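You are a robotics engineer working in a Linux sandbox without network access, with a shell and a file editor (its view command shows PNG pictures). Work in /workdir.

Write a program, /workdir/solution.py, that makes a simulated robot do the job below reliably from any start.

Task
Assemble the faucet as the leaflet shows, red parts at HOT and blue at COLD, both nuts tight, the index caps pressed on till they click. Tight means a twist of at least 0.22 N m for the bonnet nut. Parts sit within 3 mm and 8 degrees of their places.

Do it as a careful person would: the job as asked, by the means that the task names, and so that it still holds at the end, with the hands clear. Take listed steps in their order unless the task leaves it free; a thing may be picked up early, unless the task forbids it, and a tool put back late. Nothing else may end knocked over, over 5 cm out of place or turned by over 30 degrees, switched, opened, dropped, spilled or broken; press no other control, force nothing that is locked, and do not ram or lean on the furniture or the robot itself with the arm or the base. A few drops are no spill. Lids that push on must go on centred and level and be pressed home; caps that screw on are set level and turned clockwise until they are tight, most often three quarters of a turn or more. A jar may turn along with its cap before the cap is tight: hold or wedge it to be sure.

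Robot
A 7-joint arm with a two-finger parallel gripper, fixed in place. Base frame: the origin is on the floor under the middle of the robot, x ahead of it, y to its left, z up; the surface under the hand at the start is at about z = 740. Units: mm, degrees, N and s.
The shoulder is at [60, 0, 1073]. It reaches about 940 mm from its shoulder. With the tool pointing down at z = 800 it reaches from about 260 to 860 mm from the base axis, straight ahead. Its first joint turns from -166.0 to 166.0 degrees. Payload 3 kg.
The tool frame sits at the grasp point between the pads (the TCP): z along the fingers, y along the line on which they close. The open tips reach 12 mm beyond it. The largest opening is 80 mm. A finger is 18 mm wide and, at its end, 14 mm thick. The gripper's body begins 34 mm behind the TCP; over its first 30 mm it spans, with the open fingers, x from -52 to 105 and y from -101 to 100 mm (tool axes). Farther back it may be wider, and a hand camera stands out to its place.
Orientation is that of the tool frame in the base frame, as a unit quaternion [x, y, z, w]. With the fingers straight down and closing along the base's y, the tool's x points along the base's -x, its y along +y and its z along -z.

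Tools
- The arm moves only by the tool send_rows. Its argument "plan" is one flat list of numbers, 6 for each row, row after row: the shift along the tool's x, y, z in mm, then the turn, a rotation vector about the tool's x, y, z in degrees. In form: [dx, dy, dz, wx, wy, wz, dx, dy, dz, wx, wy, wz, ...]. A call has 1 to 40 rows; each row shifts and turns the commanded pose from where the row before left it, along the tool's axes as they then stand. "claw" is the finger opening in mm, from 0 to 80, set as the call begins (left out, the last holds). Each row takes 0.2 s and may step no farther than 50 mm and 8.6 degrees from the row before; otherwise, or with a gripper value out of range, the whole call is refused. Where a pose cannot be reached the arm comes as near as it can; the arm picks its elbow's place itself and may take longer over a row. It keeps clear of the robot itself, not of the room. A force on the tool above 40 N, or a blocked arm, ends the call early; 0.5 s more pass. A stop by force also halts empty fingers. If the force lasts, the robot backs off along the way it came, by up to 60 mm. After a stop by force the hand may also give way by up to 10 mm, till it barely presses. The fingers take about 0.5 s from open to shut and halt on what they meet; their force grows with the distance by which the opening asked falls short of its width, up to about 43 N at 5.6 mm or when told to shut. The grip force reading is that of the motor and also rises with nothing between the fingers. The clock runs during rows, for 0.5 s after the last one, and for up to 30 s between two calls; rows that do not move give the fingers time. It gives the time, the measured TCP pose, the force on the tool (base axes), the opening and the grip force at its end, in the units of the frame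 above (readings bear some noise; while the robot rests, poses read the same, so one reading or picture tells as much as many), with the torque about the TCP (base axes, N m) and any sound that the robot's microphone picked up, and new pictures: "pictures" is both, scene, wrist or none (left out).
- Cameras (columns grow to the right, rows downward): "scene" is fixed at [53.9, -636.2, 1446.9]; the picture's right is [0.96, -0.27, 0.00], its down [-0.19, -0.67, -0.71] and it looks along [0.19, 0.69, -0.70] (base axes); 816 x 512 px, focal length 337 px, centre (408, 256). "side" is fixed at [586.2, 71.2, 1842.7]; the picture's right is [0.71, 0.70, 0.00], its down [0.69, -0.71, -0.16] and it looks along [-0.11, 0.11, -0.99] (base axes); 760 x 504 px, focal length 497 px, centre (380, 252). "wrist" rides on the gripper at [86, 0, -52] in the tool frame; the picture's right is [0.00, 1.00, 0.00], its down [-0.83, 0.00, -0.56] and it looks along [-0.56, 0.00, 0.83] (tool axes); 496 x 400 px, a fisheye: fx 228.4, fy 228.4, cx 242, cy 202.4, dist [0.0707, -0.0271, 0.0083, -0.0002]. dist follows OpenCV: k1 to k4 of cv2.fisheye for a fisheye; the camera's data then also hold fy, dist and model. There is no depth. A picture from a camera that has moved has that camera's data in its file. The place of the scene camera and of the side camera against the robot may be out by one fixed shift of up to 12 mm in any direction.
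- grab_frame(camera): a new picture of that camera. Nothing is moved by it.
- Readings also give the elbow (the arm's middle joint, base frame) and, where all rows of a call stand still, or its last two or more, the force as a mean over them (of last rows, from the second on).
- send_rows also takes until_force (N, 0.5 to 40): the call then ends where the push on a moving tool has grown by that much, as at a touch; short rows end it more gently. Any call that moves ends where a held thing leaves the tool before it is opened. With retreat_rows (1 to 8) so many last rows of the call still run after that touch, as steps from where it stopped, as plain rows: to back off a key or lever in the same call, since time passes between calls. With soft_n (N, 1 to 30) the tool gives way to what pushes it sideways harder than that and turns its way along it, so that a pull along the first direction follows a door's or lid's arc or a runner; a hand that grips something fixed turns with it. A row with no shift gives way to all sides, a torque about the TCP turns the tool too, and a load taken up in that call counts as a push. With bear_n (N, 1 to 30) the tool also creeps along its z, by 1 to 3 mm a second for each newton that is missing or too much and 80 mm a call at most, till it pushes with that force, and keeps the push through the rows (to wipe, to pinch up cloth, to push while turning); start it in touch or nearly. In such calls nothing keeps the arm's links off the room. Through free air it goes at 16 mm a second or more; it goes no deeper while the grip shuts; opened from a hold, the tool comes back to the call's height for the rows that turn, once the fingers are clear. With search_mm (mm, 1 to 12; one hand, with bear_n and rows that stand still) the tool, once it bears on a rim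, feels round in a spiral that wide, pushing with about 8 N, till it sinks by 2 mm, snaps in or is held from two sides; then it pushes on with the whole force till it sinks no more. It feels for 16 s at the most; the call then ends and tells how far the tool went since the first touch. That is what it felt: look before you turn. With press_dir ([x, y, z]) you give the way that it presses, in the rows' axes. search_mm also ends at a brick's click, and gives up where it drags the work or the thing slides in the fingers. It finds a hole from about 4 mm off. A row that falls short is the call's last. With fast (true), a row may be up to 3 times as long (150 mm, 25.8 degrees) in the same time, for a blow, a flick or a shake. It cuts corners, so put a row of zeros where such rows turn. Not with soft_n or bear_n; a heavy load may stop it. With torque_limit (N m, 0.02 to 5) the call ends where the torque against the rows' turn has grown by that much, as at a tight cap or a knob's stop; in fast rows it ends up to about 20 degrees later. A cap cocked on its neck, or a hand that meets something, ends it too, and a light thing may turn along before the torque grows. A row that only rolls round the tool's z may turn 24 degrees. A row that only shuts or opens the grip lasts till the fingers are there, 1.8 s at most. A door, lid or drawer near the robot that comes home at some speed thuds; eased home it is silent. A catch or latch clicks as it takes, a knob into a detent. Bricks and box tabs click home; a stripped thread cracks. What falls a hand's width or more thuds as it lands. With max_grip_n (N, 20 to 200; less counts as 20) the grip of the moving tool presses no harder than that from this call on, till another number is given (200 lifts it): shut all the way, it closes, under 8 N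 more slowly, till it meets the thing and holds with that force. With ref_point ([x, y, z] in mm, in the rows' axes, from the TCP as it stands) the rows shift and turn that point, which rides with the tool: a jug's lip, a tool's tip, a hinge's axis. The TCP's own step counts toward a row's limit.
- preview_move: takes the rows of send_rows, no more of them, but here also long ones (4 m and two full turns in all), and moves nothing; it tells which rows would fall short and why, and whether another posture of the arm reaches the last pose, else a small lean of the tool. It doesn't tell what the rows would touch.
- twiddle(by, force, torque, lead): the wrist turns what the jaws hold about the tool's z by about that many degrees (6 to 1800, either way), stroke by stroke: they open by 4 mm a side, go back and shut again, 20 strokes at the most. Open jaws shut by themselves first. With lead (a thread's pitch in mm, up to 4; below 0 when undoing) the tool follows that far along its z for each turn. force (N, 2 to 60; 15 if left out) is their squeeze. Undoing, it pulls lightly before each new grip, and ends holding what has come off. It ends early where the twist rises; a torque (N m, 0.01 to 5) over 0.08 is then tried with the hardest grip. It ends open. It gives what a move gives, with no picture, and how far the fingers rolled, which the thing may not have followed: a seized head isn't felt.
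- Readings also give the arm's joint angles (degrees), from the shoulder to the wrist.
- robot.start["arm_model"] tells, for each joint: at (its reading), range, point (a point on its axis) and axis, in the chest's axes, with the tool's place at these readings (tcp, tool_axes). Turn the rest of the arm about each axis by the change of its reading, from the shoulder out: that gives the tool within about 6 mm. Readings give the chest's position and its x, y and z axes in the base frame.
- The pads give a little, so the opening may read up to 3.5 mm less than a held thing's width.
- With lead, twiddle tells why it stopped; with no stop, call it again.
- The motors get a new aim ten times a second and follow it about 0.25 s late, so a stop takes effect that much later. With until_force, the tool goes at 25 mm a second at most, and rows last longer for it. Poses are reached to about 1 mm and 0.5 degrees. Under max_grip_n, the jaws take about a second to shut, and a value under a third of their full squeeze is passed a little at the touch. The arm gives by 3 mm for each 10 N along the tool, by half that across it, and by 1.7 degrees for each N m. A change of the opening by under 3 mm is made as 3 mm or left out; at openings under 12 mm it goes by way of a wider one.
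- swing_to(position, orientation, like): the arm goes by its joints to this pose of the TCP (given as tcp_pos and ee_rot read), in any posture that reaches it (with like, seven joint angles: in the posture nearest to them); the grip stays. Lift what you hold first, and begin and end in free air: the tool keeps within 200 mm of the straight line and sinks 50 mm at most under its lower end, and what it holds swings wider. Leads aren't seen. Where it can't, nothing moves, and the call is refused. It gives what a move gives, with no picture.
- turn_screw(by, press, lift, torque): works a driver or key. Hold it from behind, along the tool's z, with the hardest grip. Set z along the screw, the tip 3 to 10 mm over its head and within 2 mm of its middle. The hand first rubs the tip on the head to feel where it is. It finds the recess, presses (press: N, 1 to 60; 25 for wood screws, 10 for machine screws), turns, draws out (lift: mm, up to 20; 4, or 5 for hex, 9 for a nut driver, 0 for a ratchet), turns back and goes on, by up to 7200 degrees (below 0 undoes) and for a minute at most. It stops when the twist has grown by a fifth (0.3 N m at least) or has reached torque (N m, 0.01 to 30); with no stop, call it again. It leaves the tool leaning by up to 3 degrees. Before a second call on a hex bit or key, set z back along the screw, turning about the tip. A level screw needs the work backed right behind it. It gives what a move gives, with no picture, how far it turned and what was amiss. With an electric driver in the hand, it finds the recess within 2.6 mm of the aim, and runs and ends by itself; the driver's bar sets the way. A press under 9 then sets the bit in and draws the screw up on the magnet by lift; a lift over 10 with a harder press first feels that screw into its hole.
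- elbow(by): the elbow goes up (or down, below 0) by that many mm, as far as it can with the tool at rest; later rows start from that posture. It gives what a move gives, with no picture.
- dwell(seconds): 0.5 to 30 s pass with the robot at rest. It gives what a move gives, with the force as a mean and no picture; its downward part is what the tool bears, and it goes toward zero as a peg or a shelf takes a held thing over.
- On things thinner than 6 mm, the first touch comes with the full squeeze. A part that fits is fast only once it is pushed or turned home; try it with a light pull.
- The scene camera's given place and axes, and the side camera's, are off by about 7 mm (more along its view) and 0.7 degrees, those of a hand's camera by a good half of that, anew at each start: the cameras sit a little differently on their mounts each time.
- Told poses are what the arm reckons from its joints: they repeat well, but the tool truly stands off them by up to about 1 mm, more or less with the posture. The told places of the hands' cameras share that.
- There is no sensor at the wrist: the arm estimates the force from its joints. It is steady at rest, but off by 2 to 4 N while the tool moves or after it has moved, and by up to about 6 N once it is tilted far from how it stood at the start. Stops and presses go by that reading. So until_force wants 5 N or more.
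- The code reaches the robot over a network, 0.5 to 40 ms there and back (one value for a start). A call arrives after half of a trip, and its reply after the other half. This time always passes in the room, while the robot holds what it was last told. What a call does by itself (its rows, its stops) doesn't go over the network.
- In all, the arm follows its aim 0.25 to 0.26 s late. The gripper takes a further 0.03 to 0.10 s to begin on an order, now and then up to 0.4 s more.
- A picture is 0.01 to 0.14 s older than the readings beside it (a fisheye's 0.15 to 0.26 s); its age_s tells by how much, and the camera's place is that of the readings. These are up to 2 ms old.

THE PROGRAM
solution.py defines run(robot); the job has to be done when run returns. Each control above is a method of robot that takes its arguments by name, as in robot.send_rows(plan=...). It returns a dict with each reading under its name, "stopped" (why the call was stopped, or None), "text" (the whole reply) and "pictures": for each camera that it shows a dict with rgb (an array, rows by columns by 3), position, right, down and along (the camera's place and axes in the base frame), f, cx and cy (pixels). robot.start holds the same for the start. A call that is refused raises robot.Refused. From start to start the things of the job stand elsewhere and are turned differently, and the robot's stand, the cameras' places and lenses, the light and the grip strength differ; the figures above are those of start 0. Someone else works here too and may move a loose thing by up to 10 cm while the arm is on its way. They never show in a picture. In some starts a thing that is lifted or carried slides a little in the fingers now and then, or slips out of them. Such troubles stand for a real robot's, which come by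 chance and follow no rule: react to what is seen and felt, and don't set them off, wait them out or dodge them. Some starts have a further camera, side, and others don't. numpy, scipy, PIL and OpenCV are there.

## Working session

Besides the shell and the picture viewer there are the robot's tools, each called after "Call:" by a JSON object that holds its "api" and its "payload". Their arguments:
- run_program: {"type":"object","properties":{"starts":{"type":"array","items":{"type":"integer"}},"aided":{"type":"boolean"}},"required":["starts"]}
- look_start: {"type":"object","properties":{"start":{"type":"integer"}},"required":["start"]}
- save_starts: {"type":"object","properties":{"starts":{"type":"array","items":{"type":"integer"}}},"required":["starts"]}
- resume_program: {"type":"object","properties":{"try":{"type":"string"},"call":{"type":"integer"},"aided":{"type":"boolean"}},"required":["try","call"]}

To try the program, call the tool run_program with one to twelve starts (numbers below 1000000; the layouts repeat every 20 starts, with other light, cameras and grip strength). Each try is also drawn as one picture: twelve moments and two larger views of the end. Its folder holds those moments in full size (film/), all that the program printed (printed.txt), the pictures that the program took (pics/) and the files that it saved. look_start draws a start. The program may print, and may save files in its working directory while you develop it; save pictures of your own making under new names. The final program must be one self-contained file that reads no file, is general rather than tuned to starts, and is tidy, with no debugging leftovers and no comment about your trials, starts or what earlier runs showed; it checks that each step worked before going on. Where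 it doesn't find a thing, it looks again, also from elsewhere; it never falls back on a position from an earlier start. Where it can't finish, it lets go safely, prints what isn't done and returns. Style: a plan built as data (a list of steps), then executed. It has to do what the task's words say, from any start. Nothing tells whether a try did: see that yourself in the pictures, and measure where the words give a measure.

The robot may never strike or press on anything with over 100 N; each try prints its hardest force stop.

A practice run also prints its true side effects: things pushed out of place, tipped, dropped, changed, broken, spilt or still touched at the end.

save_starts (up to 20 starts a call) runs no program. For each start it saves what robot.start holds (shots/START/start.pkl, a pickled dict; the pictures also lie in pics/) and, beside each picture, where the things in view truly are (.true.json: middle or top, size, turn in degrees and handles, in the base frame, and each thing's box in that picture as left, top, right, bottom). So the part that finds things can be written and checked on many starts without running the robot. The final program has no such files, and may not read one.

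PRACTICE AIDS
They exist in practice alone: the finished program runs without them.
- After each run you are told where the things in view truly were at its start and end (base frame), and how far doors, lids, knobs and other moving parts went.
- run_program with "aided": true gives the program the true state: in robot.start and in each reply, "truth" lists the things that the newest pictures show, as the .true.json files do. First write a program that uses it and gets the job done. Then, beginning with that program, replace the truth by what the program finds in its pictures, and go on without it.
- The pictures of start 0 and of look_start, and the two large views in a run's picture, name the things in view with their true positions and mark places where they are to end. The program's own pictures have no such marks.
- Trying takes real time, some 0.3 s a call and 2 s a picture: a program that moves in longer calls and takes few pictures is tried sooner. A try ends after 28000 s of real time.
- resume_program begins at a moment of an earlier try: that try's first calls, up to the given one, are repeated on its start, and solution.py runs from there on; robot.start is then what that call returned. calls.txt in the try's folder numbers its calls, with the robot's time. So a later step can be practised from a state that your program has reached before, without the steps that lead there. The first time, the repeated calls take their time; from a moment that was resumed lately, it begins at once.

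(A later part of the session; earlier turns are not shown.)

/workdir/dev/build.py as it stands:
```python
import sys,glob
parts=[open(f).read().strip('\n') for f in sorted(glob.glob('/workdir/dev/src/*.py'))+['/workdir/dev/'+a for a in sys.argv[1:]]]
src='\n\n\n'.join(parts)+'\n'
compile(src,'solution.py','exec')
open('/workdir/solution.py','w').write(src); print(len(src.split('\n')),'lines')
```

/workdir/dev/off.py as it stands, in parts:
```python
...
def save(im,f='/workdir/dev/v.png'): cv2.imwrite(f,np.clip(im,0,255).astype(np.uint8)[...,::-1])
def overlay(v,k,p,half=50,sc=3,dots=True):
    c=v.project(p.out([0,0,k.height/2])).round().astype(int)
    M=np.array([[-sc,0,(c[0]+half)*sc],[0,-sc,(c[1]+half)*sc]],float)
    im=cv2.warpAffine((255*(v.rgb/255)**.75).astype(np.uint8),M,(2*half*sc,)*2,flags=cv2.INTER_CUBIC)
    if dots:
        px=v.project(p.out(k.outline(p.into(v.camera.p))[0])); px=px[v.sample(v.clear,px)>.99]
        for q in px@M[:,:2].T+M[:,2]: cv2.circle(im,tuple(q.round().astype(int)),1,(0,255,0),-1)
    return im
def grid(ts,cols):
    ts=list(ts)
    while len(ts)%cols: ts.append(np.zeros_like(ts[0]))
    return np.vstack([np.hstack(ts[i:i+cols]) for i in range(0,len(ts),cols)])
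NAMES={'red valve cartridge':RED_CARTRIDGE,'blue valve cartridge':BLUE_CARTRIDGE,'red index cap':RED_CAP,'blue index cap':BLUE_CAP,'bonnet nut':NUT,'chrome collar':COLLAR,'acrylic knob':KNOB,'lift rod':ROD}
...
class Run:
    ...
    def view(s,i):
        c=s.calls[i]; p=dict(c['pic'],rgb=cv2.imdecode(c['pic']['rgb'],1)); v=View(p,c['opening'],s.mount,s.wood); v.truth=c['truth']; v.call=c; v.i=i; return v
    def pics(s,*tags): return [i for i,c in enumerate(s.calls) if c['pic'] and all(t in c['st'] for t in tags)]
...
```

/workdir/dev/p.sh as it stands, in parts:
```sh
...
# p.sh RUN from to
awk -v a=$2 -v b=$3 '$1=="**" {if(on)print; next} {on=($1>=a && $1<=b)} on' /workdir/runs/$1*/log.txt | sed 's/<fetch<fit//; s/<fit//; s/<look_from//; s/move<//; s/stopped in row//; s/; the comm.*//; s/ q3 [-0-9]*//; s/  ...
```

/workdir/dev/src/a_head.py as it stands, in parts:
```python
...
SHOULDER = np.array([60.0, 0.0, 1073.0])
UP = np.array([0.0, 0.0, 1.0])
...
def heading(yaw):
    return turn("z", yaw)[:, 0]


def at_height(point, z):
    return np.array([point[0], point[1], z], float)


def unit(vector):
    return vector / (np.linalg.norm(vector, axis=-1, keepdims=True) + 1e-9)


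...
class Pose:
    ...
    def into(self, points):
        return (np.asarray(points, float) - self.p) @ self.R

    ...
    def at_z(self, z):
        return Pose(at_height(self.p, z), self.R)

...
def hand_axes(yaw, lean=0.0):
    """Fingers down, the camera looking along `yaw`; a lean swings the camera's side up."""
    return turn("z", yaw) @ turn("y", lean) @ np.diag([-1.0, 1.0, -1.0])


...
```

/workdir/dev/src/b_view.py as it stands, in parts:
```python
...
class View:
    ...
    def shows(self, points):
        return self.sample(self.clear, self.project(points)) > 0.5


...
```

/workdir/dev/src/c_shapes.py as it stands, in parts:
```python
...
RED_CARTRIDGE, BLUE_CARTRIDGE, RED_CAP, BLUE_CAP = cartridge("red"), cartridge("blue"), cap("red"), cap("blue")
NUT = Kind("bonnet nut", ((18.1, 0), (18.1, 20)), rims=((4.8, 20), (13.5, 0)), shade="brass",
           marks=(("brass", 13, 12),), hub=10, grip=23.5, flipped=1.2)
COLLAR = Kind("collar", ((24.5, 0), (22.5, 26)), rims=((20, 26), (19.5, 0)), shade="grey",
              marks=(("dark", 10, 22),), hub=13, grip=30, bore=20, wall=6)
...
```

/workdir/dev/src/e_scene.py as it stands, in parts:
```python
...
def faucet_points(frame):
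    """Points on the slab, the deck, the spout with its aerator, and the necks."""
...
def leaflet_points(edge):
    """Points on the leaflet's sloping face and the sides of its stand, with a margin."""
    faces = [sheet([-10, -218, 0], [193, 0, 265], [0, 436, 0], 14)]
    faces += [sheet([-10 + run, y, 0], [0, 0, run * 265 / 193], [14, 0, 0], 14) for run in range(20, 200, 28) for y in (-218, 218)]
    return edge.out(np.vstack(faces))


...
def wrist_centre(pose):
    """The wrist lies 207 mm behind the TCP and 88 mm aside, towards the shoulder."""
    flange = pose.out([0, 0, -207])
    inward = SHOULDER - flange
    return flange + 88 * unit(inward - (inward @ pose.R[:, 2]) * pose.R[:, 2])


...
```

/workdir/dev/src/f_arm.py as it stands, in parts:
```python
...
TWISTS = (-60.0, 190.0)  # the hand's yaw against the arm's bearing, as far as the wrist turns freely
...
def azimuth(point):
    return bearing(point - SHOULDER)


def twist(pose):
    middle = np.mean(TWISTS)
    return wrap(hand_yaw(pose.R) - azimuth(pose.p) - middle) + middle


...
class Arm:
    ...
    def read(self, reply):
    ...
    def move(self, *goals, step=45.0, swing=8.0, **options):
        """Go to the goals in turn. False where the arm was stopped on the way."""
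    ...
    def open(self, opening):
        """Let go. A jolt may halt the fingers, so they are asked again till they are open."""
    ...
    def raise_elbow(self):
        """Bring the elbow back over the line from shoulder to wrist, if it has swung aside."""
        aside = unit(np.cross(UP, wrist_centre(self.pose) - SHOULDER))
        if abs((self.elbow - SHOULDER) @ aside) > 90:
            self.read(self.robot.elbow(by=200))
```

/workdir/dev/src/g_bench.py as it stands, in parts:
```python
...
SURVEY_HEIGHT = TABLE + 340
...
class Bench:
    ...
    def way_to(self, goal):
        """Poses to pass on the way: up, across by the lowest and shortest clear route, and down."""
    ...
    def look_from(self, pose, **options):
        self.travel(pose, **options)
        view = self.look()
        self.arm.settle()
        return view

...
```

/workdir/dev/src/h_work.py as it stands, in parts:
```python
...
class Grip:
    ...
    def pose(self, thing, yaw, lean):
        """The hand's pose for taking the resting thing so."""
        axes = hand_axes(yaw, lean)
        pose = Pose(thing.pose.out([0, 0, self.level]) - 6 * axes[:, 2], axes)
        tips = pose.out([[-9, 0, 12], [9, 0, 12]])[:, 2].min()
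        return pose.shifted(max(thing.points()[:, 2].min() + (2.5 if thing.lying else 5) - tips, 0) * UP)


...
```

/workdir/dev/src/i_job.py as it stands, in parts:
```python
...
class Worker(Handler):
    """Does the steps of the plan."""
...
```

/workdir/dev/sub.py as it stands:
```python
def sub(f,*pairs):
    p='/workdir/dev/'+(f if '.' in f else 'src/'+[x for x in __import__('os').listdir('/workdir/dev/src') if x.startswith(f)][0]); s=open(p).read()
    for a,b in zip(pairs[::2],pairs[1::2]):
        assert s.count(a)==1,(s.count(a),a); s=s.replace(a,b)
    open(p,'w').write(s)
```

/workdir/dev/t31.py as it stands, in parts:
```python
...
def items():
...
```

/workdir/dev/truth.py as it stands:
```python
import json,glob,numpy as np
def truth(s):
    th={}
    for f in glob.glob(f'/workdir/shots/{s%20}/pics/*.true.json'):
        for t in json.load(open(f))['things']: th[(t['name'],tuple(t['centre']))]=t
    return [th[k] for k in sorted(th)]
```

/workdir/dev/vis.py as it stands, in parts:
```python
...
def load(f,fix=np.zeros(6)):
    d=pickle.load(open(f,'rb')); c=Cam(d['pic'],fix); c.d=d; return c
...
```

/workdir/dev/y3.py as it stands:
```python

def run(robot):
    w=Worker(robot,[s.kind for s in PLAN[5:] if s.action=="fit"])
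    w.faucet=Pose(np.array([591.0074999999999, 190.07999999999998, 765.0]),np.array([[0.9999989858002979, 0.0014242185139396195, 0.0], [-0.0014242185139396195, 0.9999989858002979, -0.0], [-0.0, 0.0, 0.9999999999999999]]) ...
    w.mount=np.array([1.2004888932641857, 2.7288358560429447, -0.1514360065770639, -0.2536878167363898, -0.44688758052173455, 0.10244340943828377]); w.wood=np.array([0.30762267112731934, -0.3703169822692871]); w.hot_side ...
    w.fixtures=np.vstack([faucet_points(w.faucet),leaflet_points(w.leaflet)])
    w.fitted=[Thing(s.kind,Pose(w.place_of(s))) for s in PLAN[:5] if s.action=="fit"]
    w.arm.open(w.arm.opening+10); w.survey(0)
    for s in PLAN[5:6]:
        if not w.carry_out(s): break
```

```bash
cd /workdir/dev
show(){ awk -v a=$2 -v b=$3 '$1>=a && $1<=b && $1!="**"' ../runs/038_start$1/log.txt | grep -v " look<" | sed 's/ o [0-9.]*\/[0-9]* F \[[^]]*\] Tz [-0-9.]*//; s/move<travel<look_from<//; s/<fetch<fit//; s/<measure<find//; s/  */ /g; s/out of reach, approached as far as the arm can/OOR/' | cut -c1-150; echo; }; show 180 292 308; show 188 362 378; show 195 645 661; show 181 62 86; grep -h "slipped out" ../runs/0{25,27,31,35,37}_*/printed.txt | wc -l;  grep -h "left the tool" ../runs/0{25,27,31,35,37}_*/printed.txt | grep -v "pick<" | cut -c1-110
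```

```text
292 485.2 insert2<fit [549.6 298.2 897.4] tw 73 ln 5 q3 -17 held collar off [ -9.8 -17.2 100.5] tilt 180/175 
293 490.7 survey<find [ 507.4 489.3 1027.9] tw -48 ln 0 q3 -26 
295 493.4 survey<find [ 508.2 188. 1028. ] tw -23 ln 0 q3 -40 
297 496.9 survey<find [ 509.3 -111.1 1028.4] tw 14 ln 0 q3 -58 
299 507.9 look_at [619.8 347. 940.4] tw 178 ln 0 q3 -114 
301 512.6 look_at<look_round [588.9 282.9 879.7] tw 102 ln 0 q3 -120 
303 515.6 look_at<look_round [546.5 273.1 880. ] tw 40 ln 0 q3 -120 
305 522.2 look_at [499.9 456.9 880.2] tw 46 ln 0 q3 -90 OOR: row 5 (row 5: joint 1 at its end (1 is at the shoulder); short by 28.0 mm and 3.0 degrees
306 523.1 raise_elbow [499.7 456.8 880.2] tw 46 ln 0 q3 -91 OOR: row 1
307 523.9 look_at [499.7 456.8 880.3] tw 46 ln 0 q3 -91 OOR: row 1 (row 1: joint 1 at its end (1 is at the shoulder); short by 39.0 mm and 8.0 degrees
308 524.8 raise_elbow [499.8 456.1 880.5] tw 46 ln 0 q3 -92 OOR: row 1

362 671.3 look_at<look_round [481.6 -91.1 882.9] tw 62 ln 0 q3 -94 
364 674.2 look_at<look_round [ 526.9 -100.9 882. ] tw 122 ln 0 q3 -98 
366 680.8 look_at [387.9 182.3 883. ] tw 11 ln 0 q3 -81 
368 682.9 look_at [386.1 189.4 883. ] tw 10 ln 0 q3 -81 
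370 685.2 look_at [380.9 199.2 883.1] tw 8 ln 0 q3 -81 
372 690.5 look_at<look_round [360.9 137.6 882.9] tw 145 ln 0 q3 -82 
374 693.9 look_at<look_round [321.1 101.9 882.9] tw 79 ln 0 q3 -64 
376 698.6 look_at [314.1 107.8 883. ] tw 78 ln 0 q3 -64 OOR: row 1 (row 1: the arm would meet the robot's body; short by 34.0 mm and 4.0 degrees)
377 699.4 raise_elbow [314.2 107.7 883.1] tw 78 ln 0 q3 -64 OOR: row 1
378 702.7 survey<find [ 78.5 633.9 1030.3] tw -44 ln 0 q3 -35 

645 1353.7 look_at [300.9 525.7 874.6] tw 75 ln 0 q3 -25 
647 1357.1 look_at [323.3 326.9 874.7] tw 69 ln 0 q3 -38 
649 1361.9 look_at [637.4 23.4 934. ] tw 68 ln 0 q3 -52 
651 1366.4 survey<find [ 528. 382.4 1023.3] tw -39 ln 0 q3 -66 
653 1369.1 survey<find [ 529.6 81.7 1022.8] tw -10 ln 0 q3 -120 
655 1371.8 survey<find [ 530. -219.3 1021.7] tw 25 ln 0 q3 -132 
657 1377.8 look_at [840.1 23.2 875.7] tw 39 ln 0 q3 -131 
659 1384.0 look_at [519.2 451.4 875.6] tw 60 ln 0 q3 -89 OOR: row 13 (row 13: joint 1 at its end (1 is at the shoulder); short by 30.0 mm and 4.0 degr
660 1384.9 raise_elbow [519.4 451.3 875.7] tw 60 ln 0 q3 -92 OOR: row 1
661 1386.6 survey<find [536.5 445.5 933.5] tw 20 ln 0 q3 -93 OOR: row 6 (row 6: joint 1 at its end (1 is at the shoulder); short by 5.0 mm and 3.0 deg

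63 117.9 come_down<pick [497.3 132.8 790.7] tw 112 ln 45 q3 16 
65 121.4 look_at [491.4 185.1 879.2] tw 87 ln 0 q3 28 
67 126.2 survey<find [ 503.2 188.7 1026.6] tw -23 ln 0 q3 28 
69 129.0 survey<find [ 503.3 -113. 1026.5] tw 14 ln 0 q3 7 
71 132.5 survey<find [ 503.1 -411.5 1025.8] tw 43 ln 0 q3 -8 
73 140.9 look_at [437.9 244.1 880.6] tw 57 ln 0 q3 29 
75 143.5 look_at<look_round [426.1 111.5 879. ] tw 63 ln 0 q3 22 
77 146.7 look_at<look_round [474.1 136.8 879.1] tw 132 ln 0 q3 20 
79 155.1 come_down<pick [402. 145.2 800.8] tw 181 ln 45 q3 60 OOR: row 12 (row 12: joint 5 at its end (1 is at the shoulder); short by 10.0 mm and 0.0
80 155.9 raise_elbow [401.9 145.1 801. ] tw 181 ln 45 q3 61 OOR: row 1
81 157.8 look_at [399.6 162.9 859.8] tw 161 ln 36 q3 82 OOR: row 6 (row 6: the arm would meet the robot's body; short by 4.0 mm and 4.0 degrees)
82 158.6 raise_elbow [399.6 162.9 859.8] tw 161 ln 36 q3 82 OOR: row 1
83 162.0 look_at [419. 240.2 879.2] tw 66 ln 0 q3 90 
85 164.6 look_at<look_round [424.5 111.5 878.9] tw 63 ln 0 q3 92 

25
[69] find<fetch<fit [193.1 711.2 825. ] stopped in row 1: the held thing left the tool
[258] look_from<insert<fit [660.4 -68.3 885.4] stopped in row 4: the held thing left the tool
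[43] look_from<insert<fit [499.5 569.4 856.4] stopped in row 3: the held thing left the tool
[122] look_from<insert<fit [498.8 342.6 856.1] stopped in row 3: the held thing left the tool
[134] look_from<insert<fit [587.9 194.6 876.1] heard: thud|stopped in row 8: the held thing left the tool
[237] look_from<insert<fit [245.2 493.8 878.3] heard: thud|stopped in row 6: the held thing left the tool
[260] look_from<insert<fit [694.7 296.5 886.8] stopped in row 4: the held thing left the tool
[288] look_from<insert<fit [380.7 410.6 878.7] heard: thud|stopped in row 7: the held thing left the tool
[63] look_from<insert<fit [ 619.8 -263.8  874.6] heard: thud|stopped in row 7: the held thing left the tool
[137] look_from<insert<fit [723.6 208.3 887. ] stopped in row 10: the held thing left the tool
[135] look_from<insert<fit [ 586.9 -336.8  887.8] heard: thud|stopped in row 9: the held thing left the tool
[210] set_down<fetch<fit [ 556.4 -164.2  856.1] heard: thud|stopped in row 12: the held thing left the tool
```

```bash
cd /workdir/dev; python - <<'E'
import glob,re
out=[];eff=[]
for d in sorted(glob.glob('../runs/03[1578]_*')):
    L=[l for l in open(d+'/log.txt') if not l.startswith('**')]
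    q=[int(re.search(r'q3 (-?\d+)',l).group(1)) for l in L]
    out.append('%s:%d/%d'%(d[-3:],min(q),max(q)))
    eff+=[(q[i-1],q[i]) for i,l in enumerate(L) if 'raise_elbow' in l]
print(' '.join(out)); print(len(eff),[e for e in eff if abs(e[0]-e[1])>3][:30]); print([e for e in eff if abs(e[0]-e[1])<=3][::6])
import pickle
s=pickle.load(open('../shots/5/start.pkl','rb')); print(s.keys()); print(s['joint angles']); print({k:(v if k!='joints' else [(j['at'],j['range']) for j in v]) for k,v in s['arm_model'].items()} if isinstance(s['arm_model'],dict) else s['arm_model'])
E
```

```text
130:-32/24 131:-15/39 132:-33/24 133:-17/55 134:-18/31 135:-24/32 136:-45/19 137:-36/66 138:-23/35 139:-24/52 140:-36/25 141:-51/24 142:-21/51 143:-46/10 144:-22/32 145:-39/33 146:-34/32 147:-18/59 148:-28/31 149:-29/24 150:-18/42 151:-28/32 152:-56/-3 153:-7/41 154:-22/37 155:-26/35 156:-9/73 157:-27/70 158:-20/68 159:-10/40 160:-30/66 163:-15/38 164:-47/14 172:-101/8 180:-120/25 181:-159/92 182:-112/62 185:-70/79 186:-38/61 187:-38/10 188:-111/33 189:-61/39 191:-62/31 195:-132/73
69 [(55, 30), (66, 41), (52, 21), (-48, -14), (42, 23), (59, 32), (-43, -23), (73, 65), (70, 52), (43, 24), (41, 15), (68, 42), (66, 21), (-70, -36), (-77, -25), (-67, -61), (-46, -26), (74, 32), (54, 18), (-116, -142), (-126, -159), (-115, -159), (-114, -155), (-115, -159), (-115, -156), (-104, -145), (62, 30), (79, 75), (70, 38), (48, 26)]
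[(-90, -91), (-92, -92), (-107, -108), (-64, -64), (73, 72)]
dict_keys(['stopped', 'text', 'time_s', 'tcp_pos', 'ee_rot', 'ft_force', 'wrist_torque', 'opening', 'grasp_force', 'joint angles', 'elbow', 'chest position', 'chest axes', 'pictures', 'arm_model'])
[25.2, -38.9, 1.4, 149.0, 1.0, 69.9, 26.0]
{'at': [25.24, -38.9, 1.41, 149.01, 0.98, 69.93, 25.99], 'range': [[-164.0, 164.0], [-99.0, 99.0], [-164.0, 164.0], [6.0, 174.0], [-164.0, 164.0], [-33.0, 179.0], [-209.0, 119.0]], 'point': [[60.0, 0.0, 0.0], [60.0, 0.0, 0.0], [-119.5, -84.6, 245.9], [-62.3, -55.4, 297.7], [286.7, 116.4, 243.1], [286.7, 116.4, 243.1], [365.6, 155.0, 136.0]], 'axis': [[0.0, 0.0, 1.0], [-0.4264, 0.9045, 0.0], [-0.568, -0.2677, 0.7783], [-0.4436, 0.8961, -0.0154], [0.8439, 0.4118, -0.344], [-0.4384, 0.8988, 0.0006], [-0.001, 0.0002, -1.0]], 'slides': [False, False, False, False, False, False, False], 'tcp': [365.5, 155.0, 36.0], 'tool_axes': [[-1.0, -0.0001, 0.001], [-0.0001, 1.0, 0.0002], [-0.001, 0.0002, -1.0]]}
```

```bash
cd /workdir/dev; cat > t43.py <<'E'
from off import *
cases=[(180,292,COLLAR),(181,211,NUT),(186,165,NUT),(187,153,NUT),(188,None,COLLAR),(189,319,RED_CAP),(191,362,BLUE_CAP)]
tiles=[]
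for s,i0,k in cases:
    r=Run('038_start%d'%s)
    if i0 is None: i0=[i for i,c in enumerate(r.calls) if 'insert2' in c['st']][-1]
    seen=None
    for i in range(i0,len(r.calls)):
        t=[t for t in r.calls[i]['truth'] or [] if NAMES.get(t['name']) is k and np.abs(r.frame.into(t['centre'])[:2]).max()<140 and (t['tilt']>3 or abs(r.frame.into(t['centre'])[0])>5)]
        if t and r.calls[i]['pic']: seen=t[0]; break
    c=np.array(seen['centre']); print(s,i0,k.name,r.frame.into(c).round(),seen['tilt'])
    ps=[i for i in r.pics() if i>i0][:60]
    ps.sort(key=lambda i:np.linalg.norm(r.calls[i]['p']-c)); out=[]
    for i in ps:
        v=r.view(i)
        if v.shows(c[None])[0] and all(np.linalg.norm(v.camera.p-o.camera.p)>50 for o in out): out.append(v)
        if len(out)==2: break
    tiles+=[overlay(v,k,Pose(c-k.height/2*UP),half=70,sc=2,dots=False) for v in (out*2)[:2]]
save(grid(tiles,4))
E
python t43.py
```

```text
180 292 collar [-36. 115.  13.] 180
181 211 bonnet nut [-2. 55. 74.] 57
186 165 bonnet nut [12. 17. 38.] 22
187 153 bonnet nut [64. -1.  9.] 150
188 350 collar [-86.  22.  -2.] 90
189 319 red cap [-57. -45.  10.] 90
191 362 blue cap [-40. -49.   7.] 0
```

View /workdir/dev/v.png

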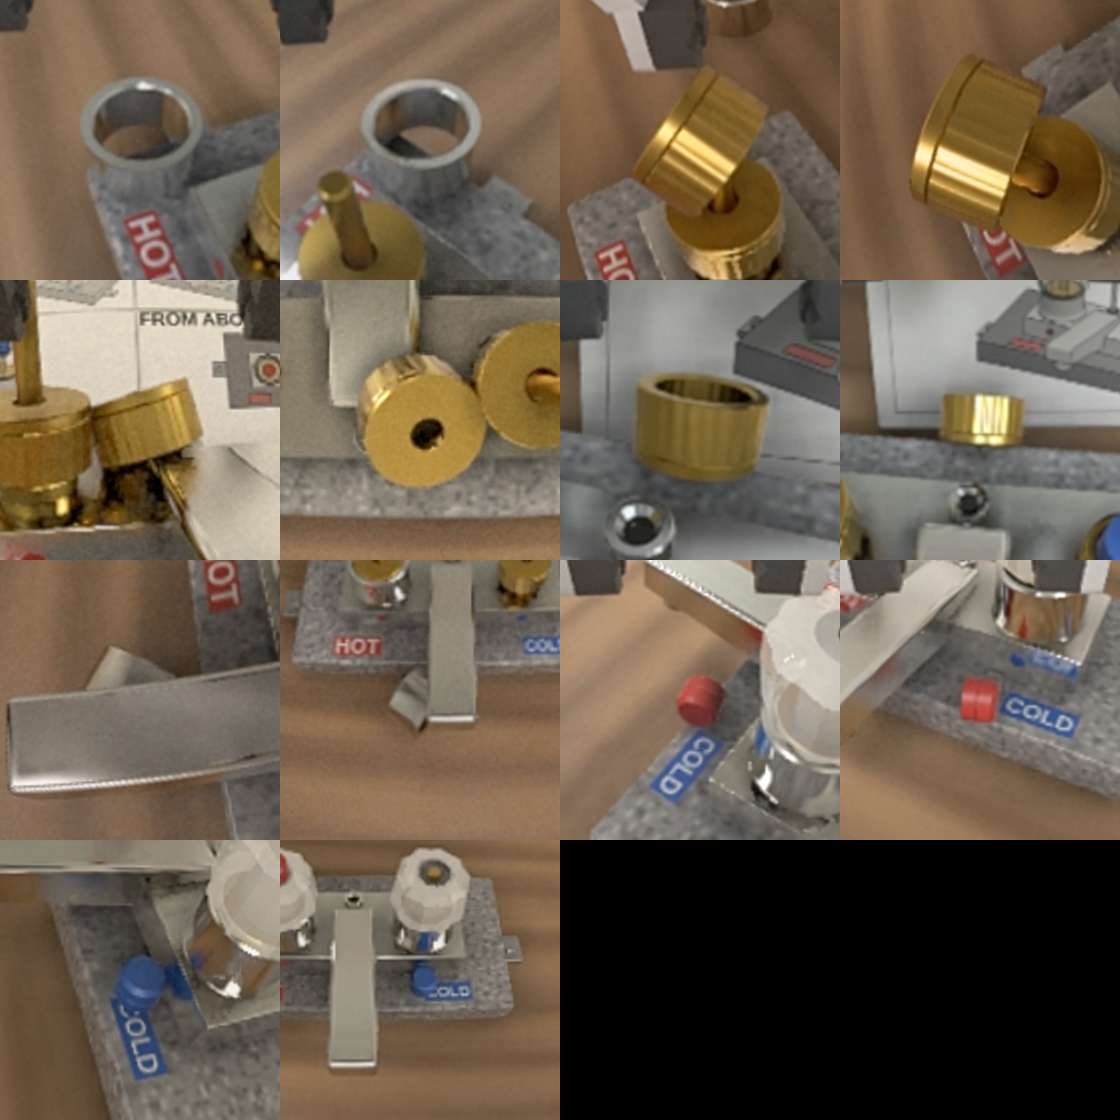

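```bash
cd /workdir/dev; rm -rf src_v2; cp -r src src_v2; python - <<'E'
from sub import sub
sub('f','''        self.elbow = np.array(reply["elbow"], float)
''','''        self.upper_arm_roll = reply["joint angles"][2]
''','''    def raise_elbow(self):
        """Bring the elbow back over the line from shoulder to wrist, if it has swung aside."""
        aside = unit(np.cross(UP, wrist_centre(self.pose) - SHOULDER))
        if abs((self.elbow - SHOULDER) @ aside) > 90:
            self.read(self.robot.elbow(by=200))
''','''    def swing_to(self, pose):
        """Go to the pose by the joints, with the elbow straight over the line from shoulder to wrist."""
        self.aim = pose
        self.read(self.robot.swing_to(position=pose.p.tolist(), orientation=Rotation.from_matrix(pose.R).as_quat().tolist(),
                                      like=[azimuth(pose.p), 0, 0, 130, 0, 60, -twist(pose)]))
''')
sub('h','''            self.arm.raise_elbow()
''','')
sub('g','''    def travel(self, goal, **options):
        way = self.way_to(goal)
''','''    def right_posture(self):
        """Go high over the table and bring back the elbow, which drifts aside as the arm moves about."""
        arm, side = self.arm, azimuth(self.arm.aim.p)
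        high = Pose(at_height(SHOULDER + 480 * heading(side), SURVEY_HEIGHT), hand_axes(side + np.mean(TWISTS)))
        way = self.way_to(high)
        if not (way and arm.move(*way)):
            arm.move(arm.aim.at_z(SURVEY_HEIGHT - 80))
        arm.swing_to(high)

    def travel(self, goal, **options):
        if abs(self.arm.upper_arm_roll) > 50 and not self.arm.held:
            self.right_posture()
        way = self.way_to(goal)
''')
sub('f','''        self.aim = pose
        self.read(self.robot.swing_to(position=pose.p.tolist(), orientation=Rotation.from_matrix(pose.R).as_quat().tolist(),
                                      like=[azimuth(pose.p), 0, 0, 130, 0, 60, -twist(pose)]))
''','''        self.read(self.robot.swing_to(position=pose.p.tolist(), orientation=Rotation.from_matrix(pose.R).as_quat().tolist(),
                                      like=[azimuth(pose.p), 0, 0, 130, 0, 60, -twist(pose)]))
        self.aim = self.pose if self.stopped else pose
''')
E
cat > mk2.py <<'E'
"python mk2.py: build that (on a resume of one of the listed runs) revisits the map's views"
from off import *
L=lambda x:np.round(x,6).tolist()
D={}
for n in sys.argv[1:]:
    r=Run(n); idx=[i for i in r.pics('map_table') if 'survey' not in r.calls[i]['st']][-8:]
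    j=[i for i,c in enumerate(r.calls) if 'insert2' in c['st']]
    D[n]=dict(f=(L(r.frame.p),L(r.frame.R)),l=(L(r.leaflet.p),L(r.leaflet.R)),m=L(r.mount),w=L(r.wood),poses=[(L(r.calls[i]['p']),L(r.calls[i]['R'])) for i in idx],at=[L(r.calls[i]['p']) for i in j])
    t=r.calls[j[-1]]['t']; print(n,[l.split()[0] for l in open(r.dir+'/calls.txt') if abs(float(l.split()[1])-t)<.06],t)
open('y3.py','w').write(f'''
D={D!r}
def run(robot):
    w=Worker(robot,[]); P=lambda a:Pose(np.array(a[0]),Rotation.from_matrix(a[1]).as_matrix())
    d=min(D.values(),key=lambda d:np.linalg.norm(np.array(d['at'])-w.arm.pose.p,axis=1).min())
    w.faucet=P(d['f']); w.leaflet=P(d['l']); w.mount=np.array(d['m']); w.wood=np.array(d['w']); w.hot_side=1
    w.fixtures=np.vstack([faucet_points(w.faucet),leaflet_points(w.leaflet)])
    w.arm.open(80); w.right_posture()
    for p in d['poses']: w.look_from(P(p))
''')
os.system('python build.py y3.py log.py')
E
python mk2.py 038_start180 038_start181 038_start186 038_start187 038_start188 038_start189 038_start191
```

```text
1448 lines
038_start180 ['294'] 485.2
038_start181 ['212'] 371.0
038_start186 ['165'] 276.1
038_start187 ['154'] 245.0
038_start188 ['352'] 648.7
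038_start189 ['321'] 550.5
038_start191 ['364'] 601.8
```

Call:
{"api": "resume_program", "payload": {"try": "038_start180", "call": 294, "aided": true}}

```text
start 180: the program ran to its end; ended at 518 s after 19 calls; force stops 0; side effects: none; picture: runs/039_start180/film.png
truly, at the start (base frame, mm): red valve cartridge middle [692.0, 267.0, 772.0], turned -142.0 degrees; chrome collar middle [480.0, 618.0, 753.0], turned -80.0 degrees; acrylic knob middle [661.0, -74.0, 757.0], turned -87.0 degrees; blue valve cartridge middle [466.0, 174.0, 772.0], turned -56.0 degrees; chrome collar middle [460.0, 418.0, 753.0], turned 21.0 degrees; acrylic knob middle [579.0, -104.0, 757.0], turned 176.0 degrees; lift rod middle [490.0, -150.0, 790.0], turned -113.0 degrees; bonnet nut middle [690.0, 557.0, 750.0], turned -34.0 degrees; red index cap middle [516.0, 32.0, 747.0], turned 158.0 degrees; bonnet nut middle [592.0, 425.0, 750.0], turned -142.0 degrees; blue index cap middle [463.0, 51.0, 747.0], turned 157.0 degrees
truly, at the end (base frame, mm): red valve cartridge middle [590.0, 241.0, 819.0], turned 41.0 degrees; chrome collar middle [480.0, 618.0, 753.0], turned -80.0 degrees; acrylic knob middle [661.0, -74.0, 757.0], turned -87.0 degrees; blue valve cartridge middle [590.0, 139.0, 819.0], turned -15.0 degrees; chrome collar middle [555.0, 305.0, 778.0], turned -121.0 degrees; acrylic knob middle [579.0, -104.0, 757.0], turned 176.0 degrees; lift rod middle [490.0, -150.0, 790.0], turned -113.0 degrees; bonnet nut middle [590.0, 139.0, 805.0], turned -65.0 degrees; red index cap middle [516.0, 32.0, 747.0], turned 158.0 degrees; bonnet nut middle [590.0, 241.0, 805.0], turned -179.0 degrees; blue index cap middle [463.0, 51.0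, 747.0], turned 157.0 degrees; rod block middle [489.0, -148.0, 755.0], turned -113.0 degrees; leaflet middle [857.0, 108.0, 873.0], turned -86.0 degrees
```

Call:
{"api": "resume_program", "payload": {"try": "038_start181", "call": 212, "aided": true}}

```text
start 181: the program ran to its end; ended at 401 s after 19 calls; force stops 1, the hardest at 40 N; side effects: none; picture: runs/040_start181/film.png
truly, at the start (base frame, mm): red valve cartridge middle [662.0, 214.0, 772.0], turned 154.0 degrees; chrome collar middle [675.0, 131.0, 753.0], turned -161.0 degrees; acrylic knob middle [586.0, -391.0, 757.0], turned -171.0 degrees; blue valve cartridge middle [657.0, 254.0, 772.0], turned 70.0 degrees; chrome collar middle [463.0, 288.0, 753.0], turned 22.0 degrees; acrylic knob middle [649.0, -554.0, 757.0], turned -87.0 degrees; lift rod middle [487.0, -437.0, 790.0], turned -117.0 degrees; bonnet nut middle [567.0, 201.0, 750.0], turned -161.0 degrees; red index cap middle [463.0, -243.0, 747.0], turned -110.0 degrees; bonnet nut middle [406.0, 55.0, 750.0], turned 32.0 degrees; blue index cap middle [383.0, -375.0, 747.0], turned 45.0 degrees; rod block middle [485.0, -436.0, 755.0], turned -117.0 degrees
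truly, at the end (base frame, mm): red valve cartridge middle [590.0, -58.0, 819.0], turned -134.0 degrees; chrome collar middle [675.0, 131.0, 753.0], turned -161.0 degrees; acrylic knob middle [586.0, -391.0, 757.0], turned -171.0 degrees; blue valve cartridge middle [591.0, -161.0, 819.0], turned 31.0 degrees; chrome collar middle [463.0, 288.0, 753.0], turned 22.0 degrees; acrylic knob middle [649.0, -554.0, 757.0], turned -87.0 degrees; lift rod middle [487.0, -437.0, 790.0], turned -117.0 degrees; bonnet nut middle [589.0, -54.0, 839.0], turned -148.0 degrees; red index cap middle [463.0, -243.0, 747.0], turned -110.0 degrees; bonnet nut middle [590.0, -59.0, 805.0], turned 4.0 degrees; blue index cap middle [383.0, -375.0, 747.0], turned 45.0 degrees; leaflet middle [771.0, -189.0, 873.0], turned -103.0 degrees; rod block middle [485.0, -436.0, 755.0], turned -117.0 degrees
```

Call:
{"api": "resume_program", "payload": {"try": "038_start186", "call": 165, "aided": true}}

```text
start 186: the program ran to its end; ended at 307 s after 19 calls; force stops 0; side effects: none; picture: runs/041_start186/film.png
truly, at the start (base frame, mm): red valve cartridge middle [207.0, 546.0, 772.0], turned 147.0 degrees; chrome collar middle [176.0, 667.0, 753.0], turned -122.0 degrees; acrylic knob middle [488.0, 244.0, 757.0], turned -23.0 degrees; blue valve cartridge middle [-23.0, 810.0, 772.0], turned -157.0 degrees; chrome collar middle [301.0, 414.0, 753.0], turned 75.0 degrees; acrylic knob middle [238.0, 491.0, 757.0], turned -171.0 degrees; lift rod middle [510.0, 339.0, 790.0], turned -75.0 degrees; bonnet nut middle [139.0, 812.0, 750.0], turned -153.0 degrees; red index cap middle [446.0, 286.0, 747.0], turned -53.0 degrees; bonnet nut middle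 [218.0, 800.0, 750.0], turned 128.0 degrees; blue index cap middle [443.0, 413.0, 747.0], turned -129.0 degrees
truly, at the end (base frame, mm): red valve cartridge middle [318.0, 659.0, 819.0], turned 137.0 degrees; chrome collar middle [176.0, 667.0, 753.0], turned -122.0 degrees; acrylic knob middle [488.0, 244.0, 757.0], turned -23.0 degrees; blue valve cartridge middle [390.0, 587.0, 819.0], turned 173.0 degrees; chrome collar middle [301.0, 414.0, 753.0], turned 75.0 degrees; acrylic knob middle [238.0, 491.0, 757.0], turned -171.0 degrees; lift rod middle [510.0, 339.0, 790.0], turned -75.0 degrees; bonnet nut middle [351.0, 642.0, 803.0], turned -63.0 degrees; red index cap middle [446.0, 286.0, 747.0], turned -53.0 degrees; bonnet nut middle [317.0, 658.0, 805.0], turned 57.0 degrees; blue index cap middle [443.0, 413.0, 747.0], turned -129.0 degrees; rod block middle [508.0, 339.0, 755.0], turned -75.0 degrees; leaflet middle [493.0, 766.0, 873.0], turned -47.0 degrees
```

Call:
{"api": "resume_program", "payload": {"try": "038_start188", "call": 352, "aided": true}}

```text
start 188: the program ran to its end; ended at 683 s after 19 calls; force stops 0; side effects: none; picture: runs/042_start188/film.png
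truly, at the start (base frame, mm): red valve cartridge middle [52.0, 628.0, 772.0], turned 115.0 degrees; chrome collar middle [116.0, 465.0, 753.0], turned -132.0 degrees; acrylic knob middle [520.0, 401.0, 757.0], turned 52.0 degrees; blue valve cartridge middle [236.0, 656.0, 772.0], turned 151.0 degrees; chrome collar middle [196.0, 428.0, 753.0], turned 132.0 degrees; acrylic knob middle [561.0, 185.0, 757.0], turned -136.0 degrees; lift rod middle [469.0, 268.0, 790.0], turned -13.0 degrees; bonnet nut middle [155.0, 636.0, 750.0], turned 4.0 degrees; red index cap middle [425.0, 139.0, 747.0], turned 18.0 degrees; bonnet nut middle [171.0, 555.0, 750.0], turned 28.0 degrees; blue index cap middle [348.0, 296.0, 747.0], turned 1.0 degrees; rod block middle [468.0, 267.0, 755.0], turned -13.0 degrees; leaflet middle [516.0, 694.0, 873.0], turned -41.0 degrees
truly, at the end (base frame, mm): red valve cartridge middle [318.0, 517.0, 819.0], turned 84.0 degrees; chrome collar middle [318.0, 518.0, 800.0], turned -152.0 degrees; acrylic knob middle [520.0, 401.0, 757.0], turned 52.0 degrees; blue valve cartridge middle [390.0, 445.0, 819.0], turned 131.0 degrees; chrome collar middle [277.0, 436.0, 763.0], turned -171.0 degrees; acrylic knob middle [561.0, 185.0, 757.0], turned -136.0 degrees; lift rod middle [469.0, 268.0, 790.0], turned -13.0 degrees; bonnet nut middle [390.0, 445.0, 805.0], turned -96.0 degrees; red index cap middle [425.0, 139.0, 747.0], turned 18.0 degrees; bonnet nut middle [317.0, 517.0, 805.0], turned -14.0 degrees; blue index cap middle [348.0, 296.0, 747.0], turned 1.0 degrees; rod block middle [468.0, 267.0, 755.0], turned -13.0 degrees; leaflet middle [516.0, 694.0, 873.0], turned -41.0 degrees
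```

Call:
{"api": "resume_program", "payload": {"try": "038_start191", "call": 364, "aided": true}}

```text
start 191: the program ran to its end; ended at 633 s after 19 calls; force stops 0; side effects: none; picture: runs/043_start191/film.png
truly, at the start (base frame, mm): red valve cartridge middle [436.0, 464.0, 772.0], turned 119.0 degrees; chrome collar middle [488.0, 209.0, 753.0], turned -137.0 degrees; acrylic knob middle [654.0, -89.0, 757.0], turned -19.0 degrees; blue valve cartridge middle [586.0, 398.0, 772.0], turned 177.0 degrees; chrome collar middle [515.0, 45.0, 753.0], turned -72.0 degrees; acrylic knob middle [726.0, 86.0, 757.0], turned -2.0 degrees; lift rod middle [518.0, -304.0, 790.0], turned -80.0 degrees; bonnet nut middle [713.0, 291.0, 750.0], turned 164.0 degrees; red index cap middle [455.0, -131.0, 747.0], turned 81.0 degrees; bonnet nut middle [623.0, 303.0, 750.0], turned 62.0 degrees; blue index cap middle [500.0, -59.0, 747.0], turned -128.0 degrees
truly, at the end (base frame, mm): chrome collar middle [640.0, 40.0, 800.0], turned -7.0 degrees; acrylic knob middle [641.0, 39.0, 832.0], turned 1.0 degrees; blue valve cartridge middle [640.0, 39.0, 819.0], turned 147.0 degrees; chrome collar middle [641.0, 140.0, 800.0], turned -62.0 degrees; acrylic knob middle [640.0, 141.0, 832.0], turned -91.0 degrees; lift rod middle [518.0, -304.0, 790.0], turned -80.0 degrees; bonnet nut middle [640.0, 141.0, 805.0], turned 135.0 degrees; red index cap middle [640.0, 141.0, 853.0], turned 104.0 degrees; bonnet nut middle [640.0, 39.0, 805.0], turned 23.0 degrees; blue index cap middle [600.0, 40.0, 772.0], turned -38.0 degrees; rod block middle [516.0, -304.0, 755.0], turned -80.0 degrees; leaflet middle [920.0, 76.0, 873.0], turned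 -81.0 degrees
```

```bash
cd /workdir; ls; ls dev dev/src; wc -l dev/src/*.py; cat dev/build.py; cat dev/log.py
```

```text
dev
pics
runs
shots
solution.py
start0
dev:
ba.py
build.py
chk.py
crop.py
e.py
e1.py
e10.py
e2.py
e3.py
e4.py
e5.py
e6.py
e7.py
e8.py
e9.py
fake.py
fallen.py
fix10.npy
fix10b.npy
fix10c.npy
inject.py
inject2.py
lib.py
log.py
logq.py
m0.png
m1.png
meas.py
meas2.py
mk.py
mk2.py
mont.py
off.py
p.sh
src
src_v1
src_v2
sub.py
t1.py
t10.py
t11.py
t12.py
t13.py
t14.py
t15.py
t16.py
t17.py
t18.py
t19.py
t2.py
t20.py
t21.py
t22.py
t23.py
t24.py
t25.py
t26.py
t27.py
t28.py
t29.py
t3.py
t30.py
t31.py
t32.py
t33.py
t34.py
t35.py
t36.py
t37.py
t38.py
t39.py
t4.py
t40.py
t41.py
t42.py
t43.py
t5.py
t6.py
t7.py
t8.py
t9.py
tab.py
truth.py
v.png
v2.png
vis.py
x1.py
x2.py
x3.py
x4.py
x5.py
y1.py
y2.py
y3.py

dev/src:
a_head.py
b_view.py
c_shapes.py
d_faucet.py
e_scene.py
f_arm.py
g_bench.py
h_work.py
i_job.py
  125 dev/src/a_head.py
  129 dev/src/b_view.py
  231 dev/src/c_shapes.py
   97 dev/src/d_faucet.py
   59 dev/src/e_scene.py
  148 dev/src/f_arm.py
  232 dev/src/g_bench.py
  176 dev/src/h_work.py
  181 dev/src/i_job.py
 1378 total
import sys,glob
parts=[open(f).read().strip('\n') for f in sorted(glob.glob('/workdir/dev/src/*.py'))+['/workdir/dev/'+a for a in sys.argv[1:]]]
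src='\n\n\n'.join(parts)+'\n'
compile(src,'solution.py','exec')
open('/workdir/solution.py','w').write(src); print(len(src.split('\n')),'lines')
import pickle, sys, traceback, builtins
_run = run
def run(robot):
    np.set_printoptions(suppress=True, precision=1, linewidth=200)
    STD=('time_s','tcp_pos','ee_rot','ft_force','wrist_torque','opening','grasp_force','joint angles','elbow','joints allow','chest','mean force','stops so far')
    NM={'red valve cartridge':RED_CARTRIDGE,'blue valve cartridge':BLUE_CARTRIDGE,'red index cap':RED_CAP,'blue index cap':BLUE_CAP,'bonnet nut':NUT,'chrome collar':COLLAR,'acrylic knob':KNOB,'lift rod':ROD}
    out=open('log.txt','w'); calls=[]; W=[]; state={}
    def note(*a): builtins.print(*a,file=out); out.flush()
    def both(*a): builtins.print('[%d]'%(len(calls)-1),*a); note('**',*a)
    globals()['print']=both; globals()['note']=lambda *a: note('**',*a)
    init=Bench.__init__
    def init2(self,*a): W.append(self); init(self,*a)
    Bench.__init__=init2
    read=Arm.read
    def read2(self,r):
        h=self.held
        try: return read(self,r)
        finally: logit(self,r,h)
    def logit(self,r,h):
        f=sys._getframe(2); st=[]
        while f:
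            if f.f_code.co_filename==read.__code__.co_filename and f.f_code.co_name not in('run','send','read2','picture','<genexpr>','<listcomp>','<lambda>','carry_out','map'): st.append(f.f_code.co_name)
            f=f.f_back
        ex=[l[:150].replace('the force on the tool changed by as much as was asked','touch').split('; the commanded')[0] for l in r['text'].split('\n') if not l.startswith(STD)]
        hs=''
        if h and r.get('truth'):
            mid=self.hold.out([0,0,h.kind.height/2]); want=self.pose.out(mid); c=[t for t in r['truth'] if NM.get(t['name']) is h.kind]
            if c:
                t=min(c,key=lambda t:np.linalg.norm(t['centre']-want)); d=self.pose.into(t['centre'])-mid; dt=t['tilt']-(self.pose@self.hold).tilt
                hs='held %s off %s tilt %s/%.0f'%(h.kind.name,d,t['tilt'],dt)
                if self.held and state.get('h') is self.hold and (np.linalg.norm(d-state['d'])>3.5 or abs(dt-state['t'])>6.5): builtins.print('[%d] SLIDE'%len(calls),'<'.join(st[:3]),hs,'was',state['d'],'%.0f'%state['t'])
                state.update(h=self.hold,d=d,t=dt)
        note(len(calls),'%.1f'%r['time_s'],'<'.join(st),self.pose.p,'tw %.0f ln %.0f'%(twist(self.pose),180-self.pose.tilt),'o %.1f/%.0f'%(r['opening'],r['grasp_force']),'F',self.force,'Tz %.2f'%r['wrist_torque'][2],'q3 %.0f'%r['joint angles'][2],hs,'|'.join(ex))
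        odd=[e for e in ex if not e.endswith('touch') and 'snap' not in e and ('tighten' not in st or 'open' not in st) and 'raise_elbow' not in st or 'heard' in e and 'snap' not in e or 'limit at' in e]
        if odd and 'feel_down' not in st and 'left the tool' not in ''.join(odd): builtins.print('[%d]'%len(calls),'<'.join(st[-3:]),self.pose.p,'|'.join(odd).replace('the tool went since the first touch','search')[:90])
        pic=(r.get('pictures') or {}).get('wrist')
        calls.append(dict(st=st,t=r['time_s'],p=self.pose.p,R=self.pose.R,opening=r['opening'],truth=r.get('truth'),text=ex,held=h and (h.kind.name,self.hold.p,self.hold.R),
            pic=pic and dict(pic,rgb=cv2.imencode('.png',np.asarray(pic['rgb']))[1])))
    Arm.read=read2
    try: _run(robot)
    except Exception: builtins.print(traceback.format_exc()[-900:])
    w=W[0]
    pickle.dump(dict(calls=calls,mount=w.mount,wood=w.wood,hot=w.hot_side,frame=w.faucet and (w.faucet.p,w.faucet.R),leaflet=w.leaflet and (w.leaflet.p,w.leaflet.R)),open('log.pkl','wb'))
```

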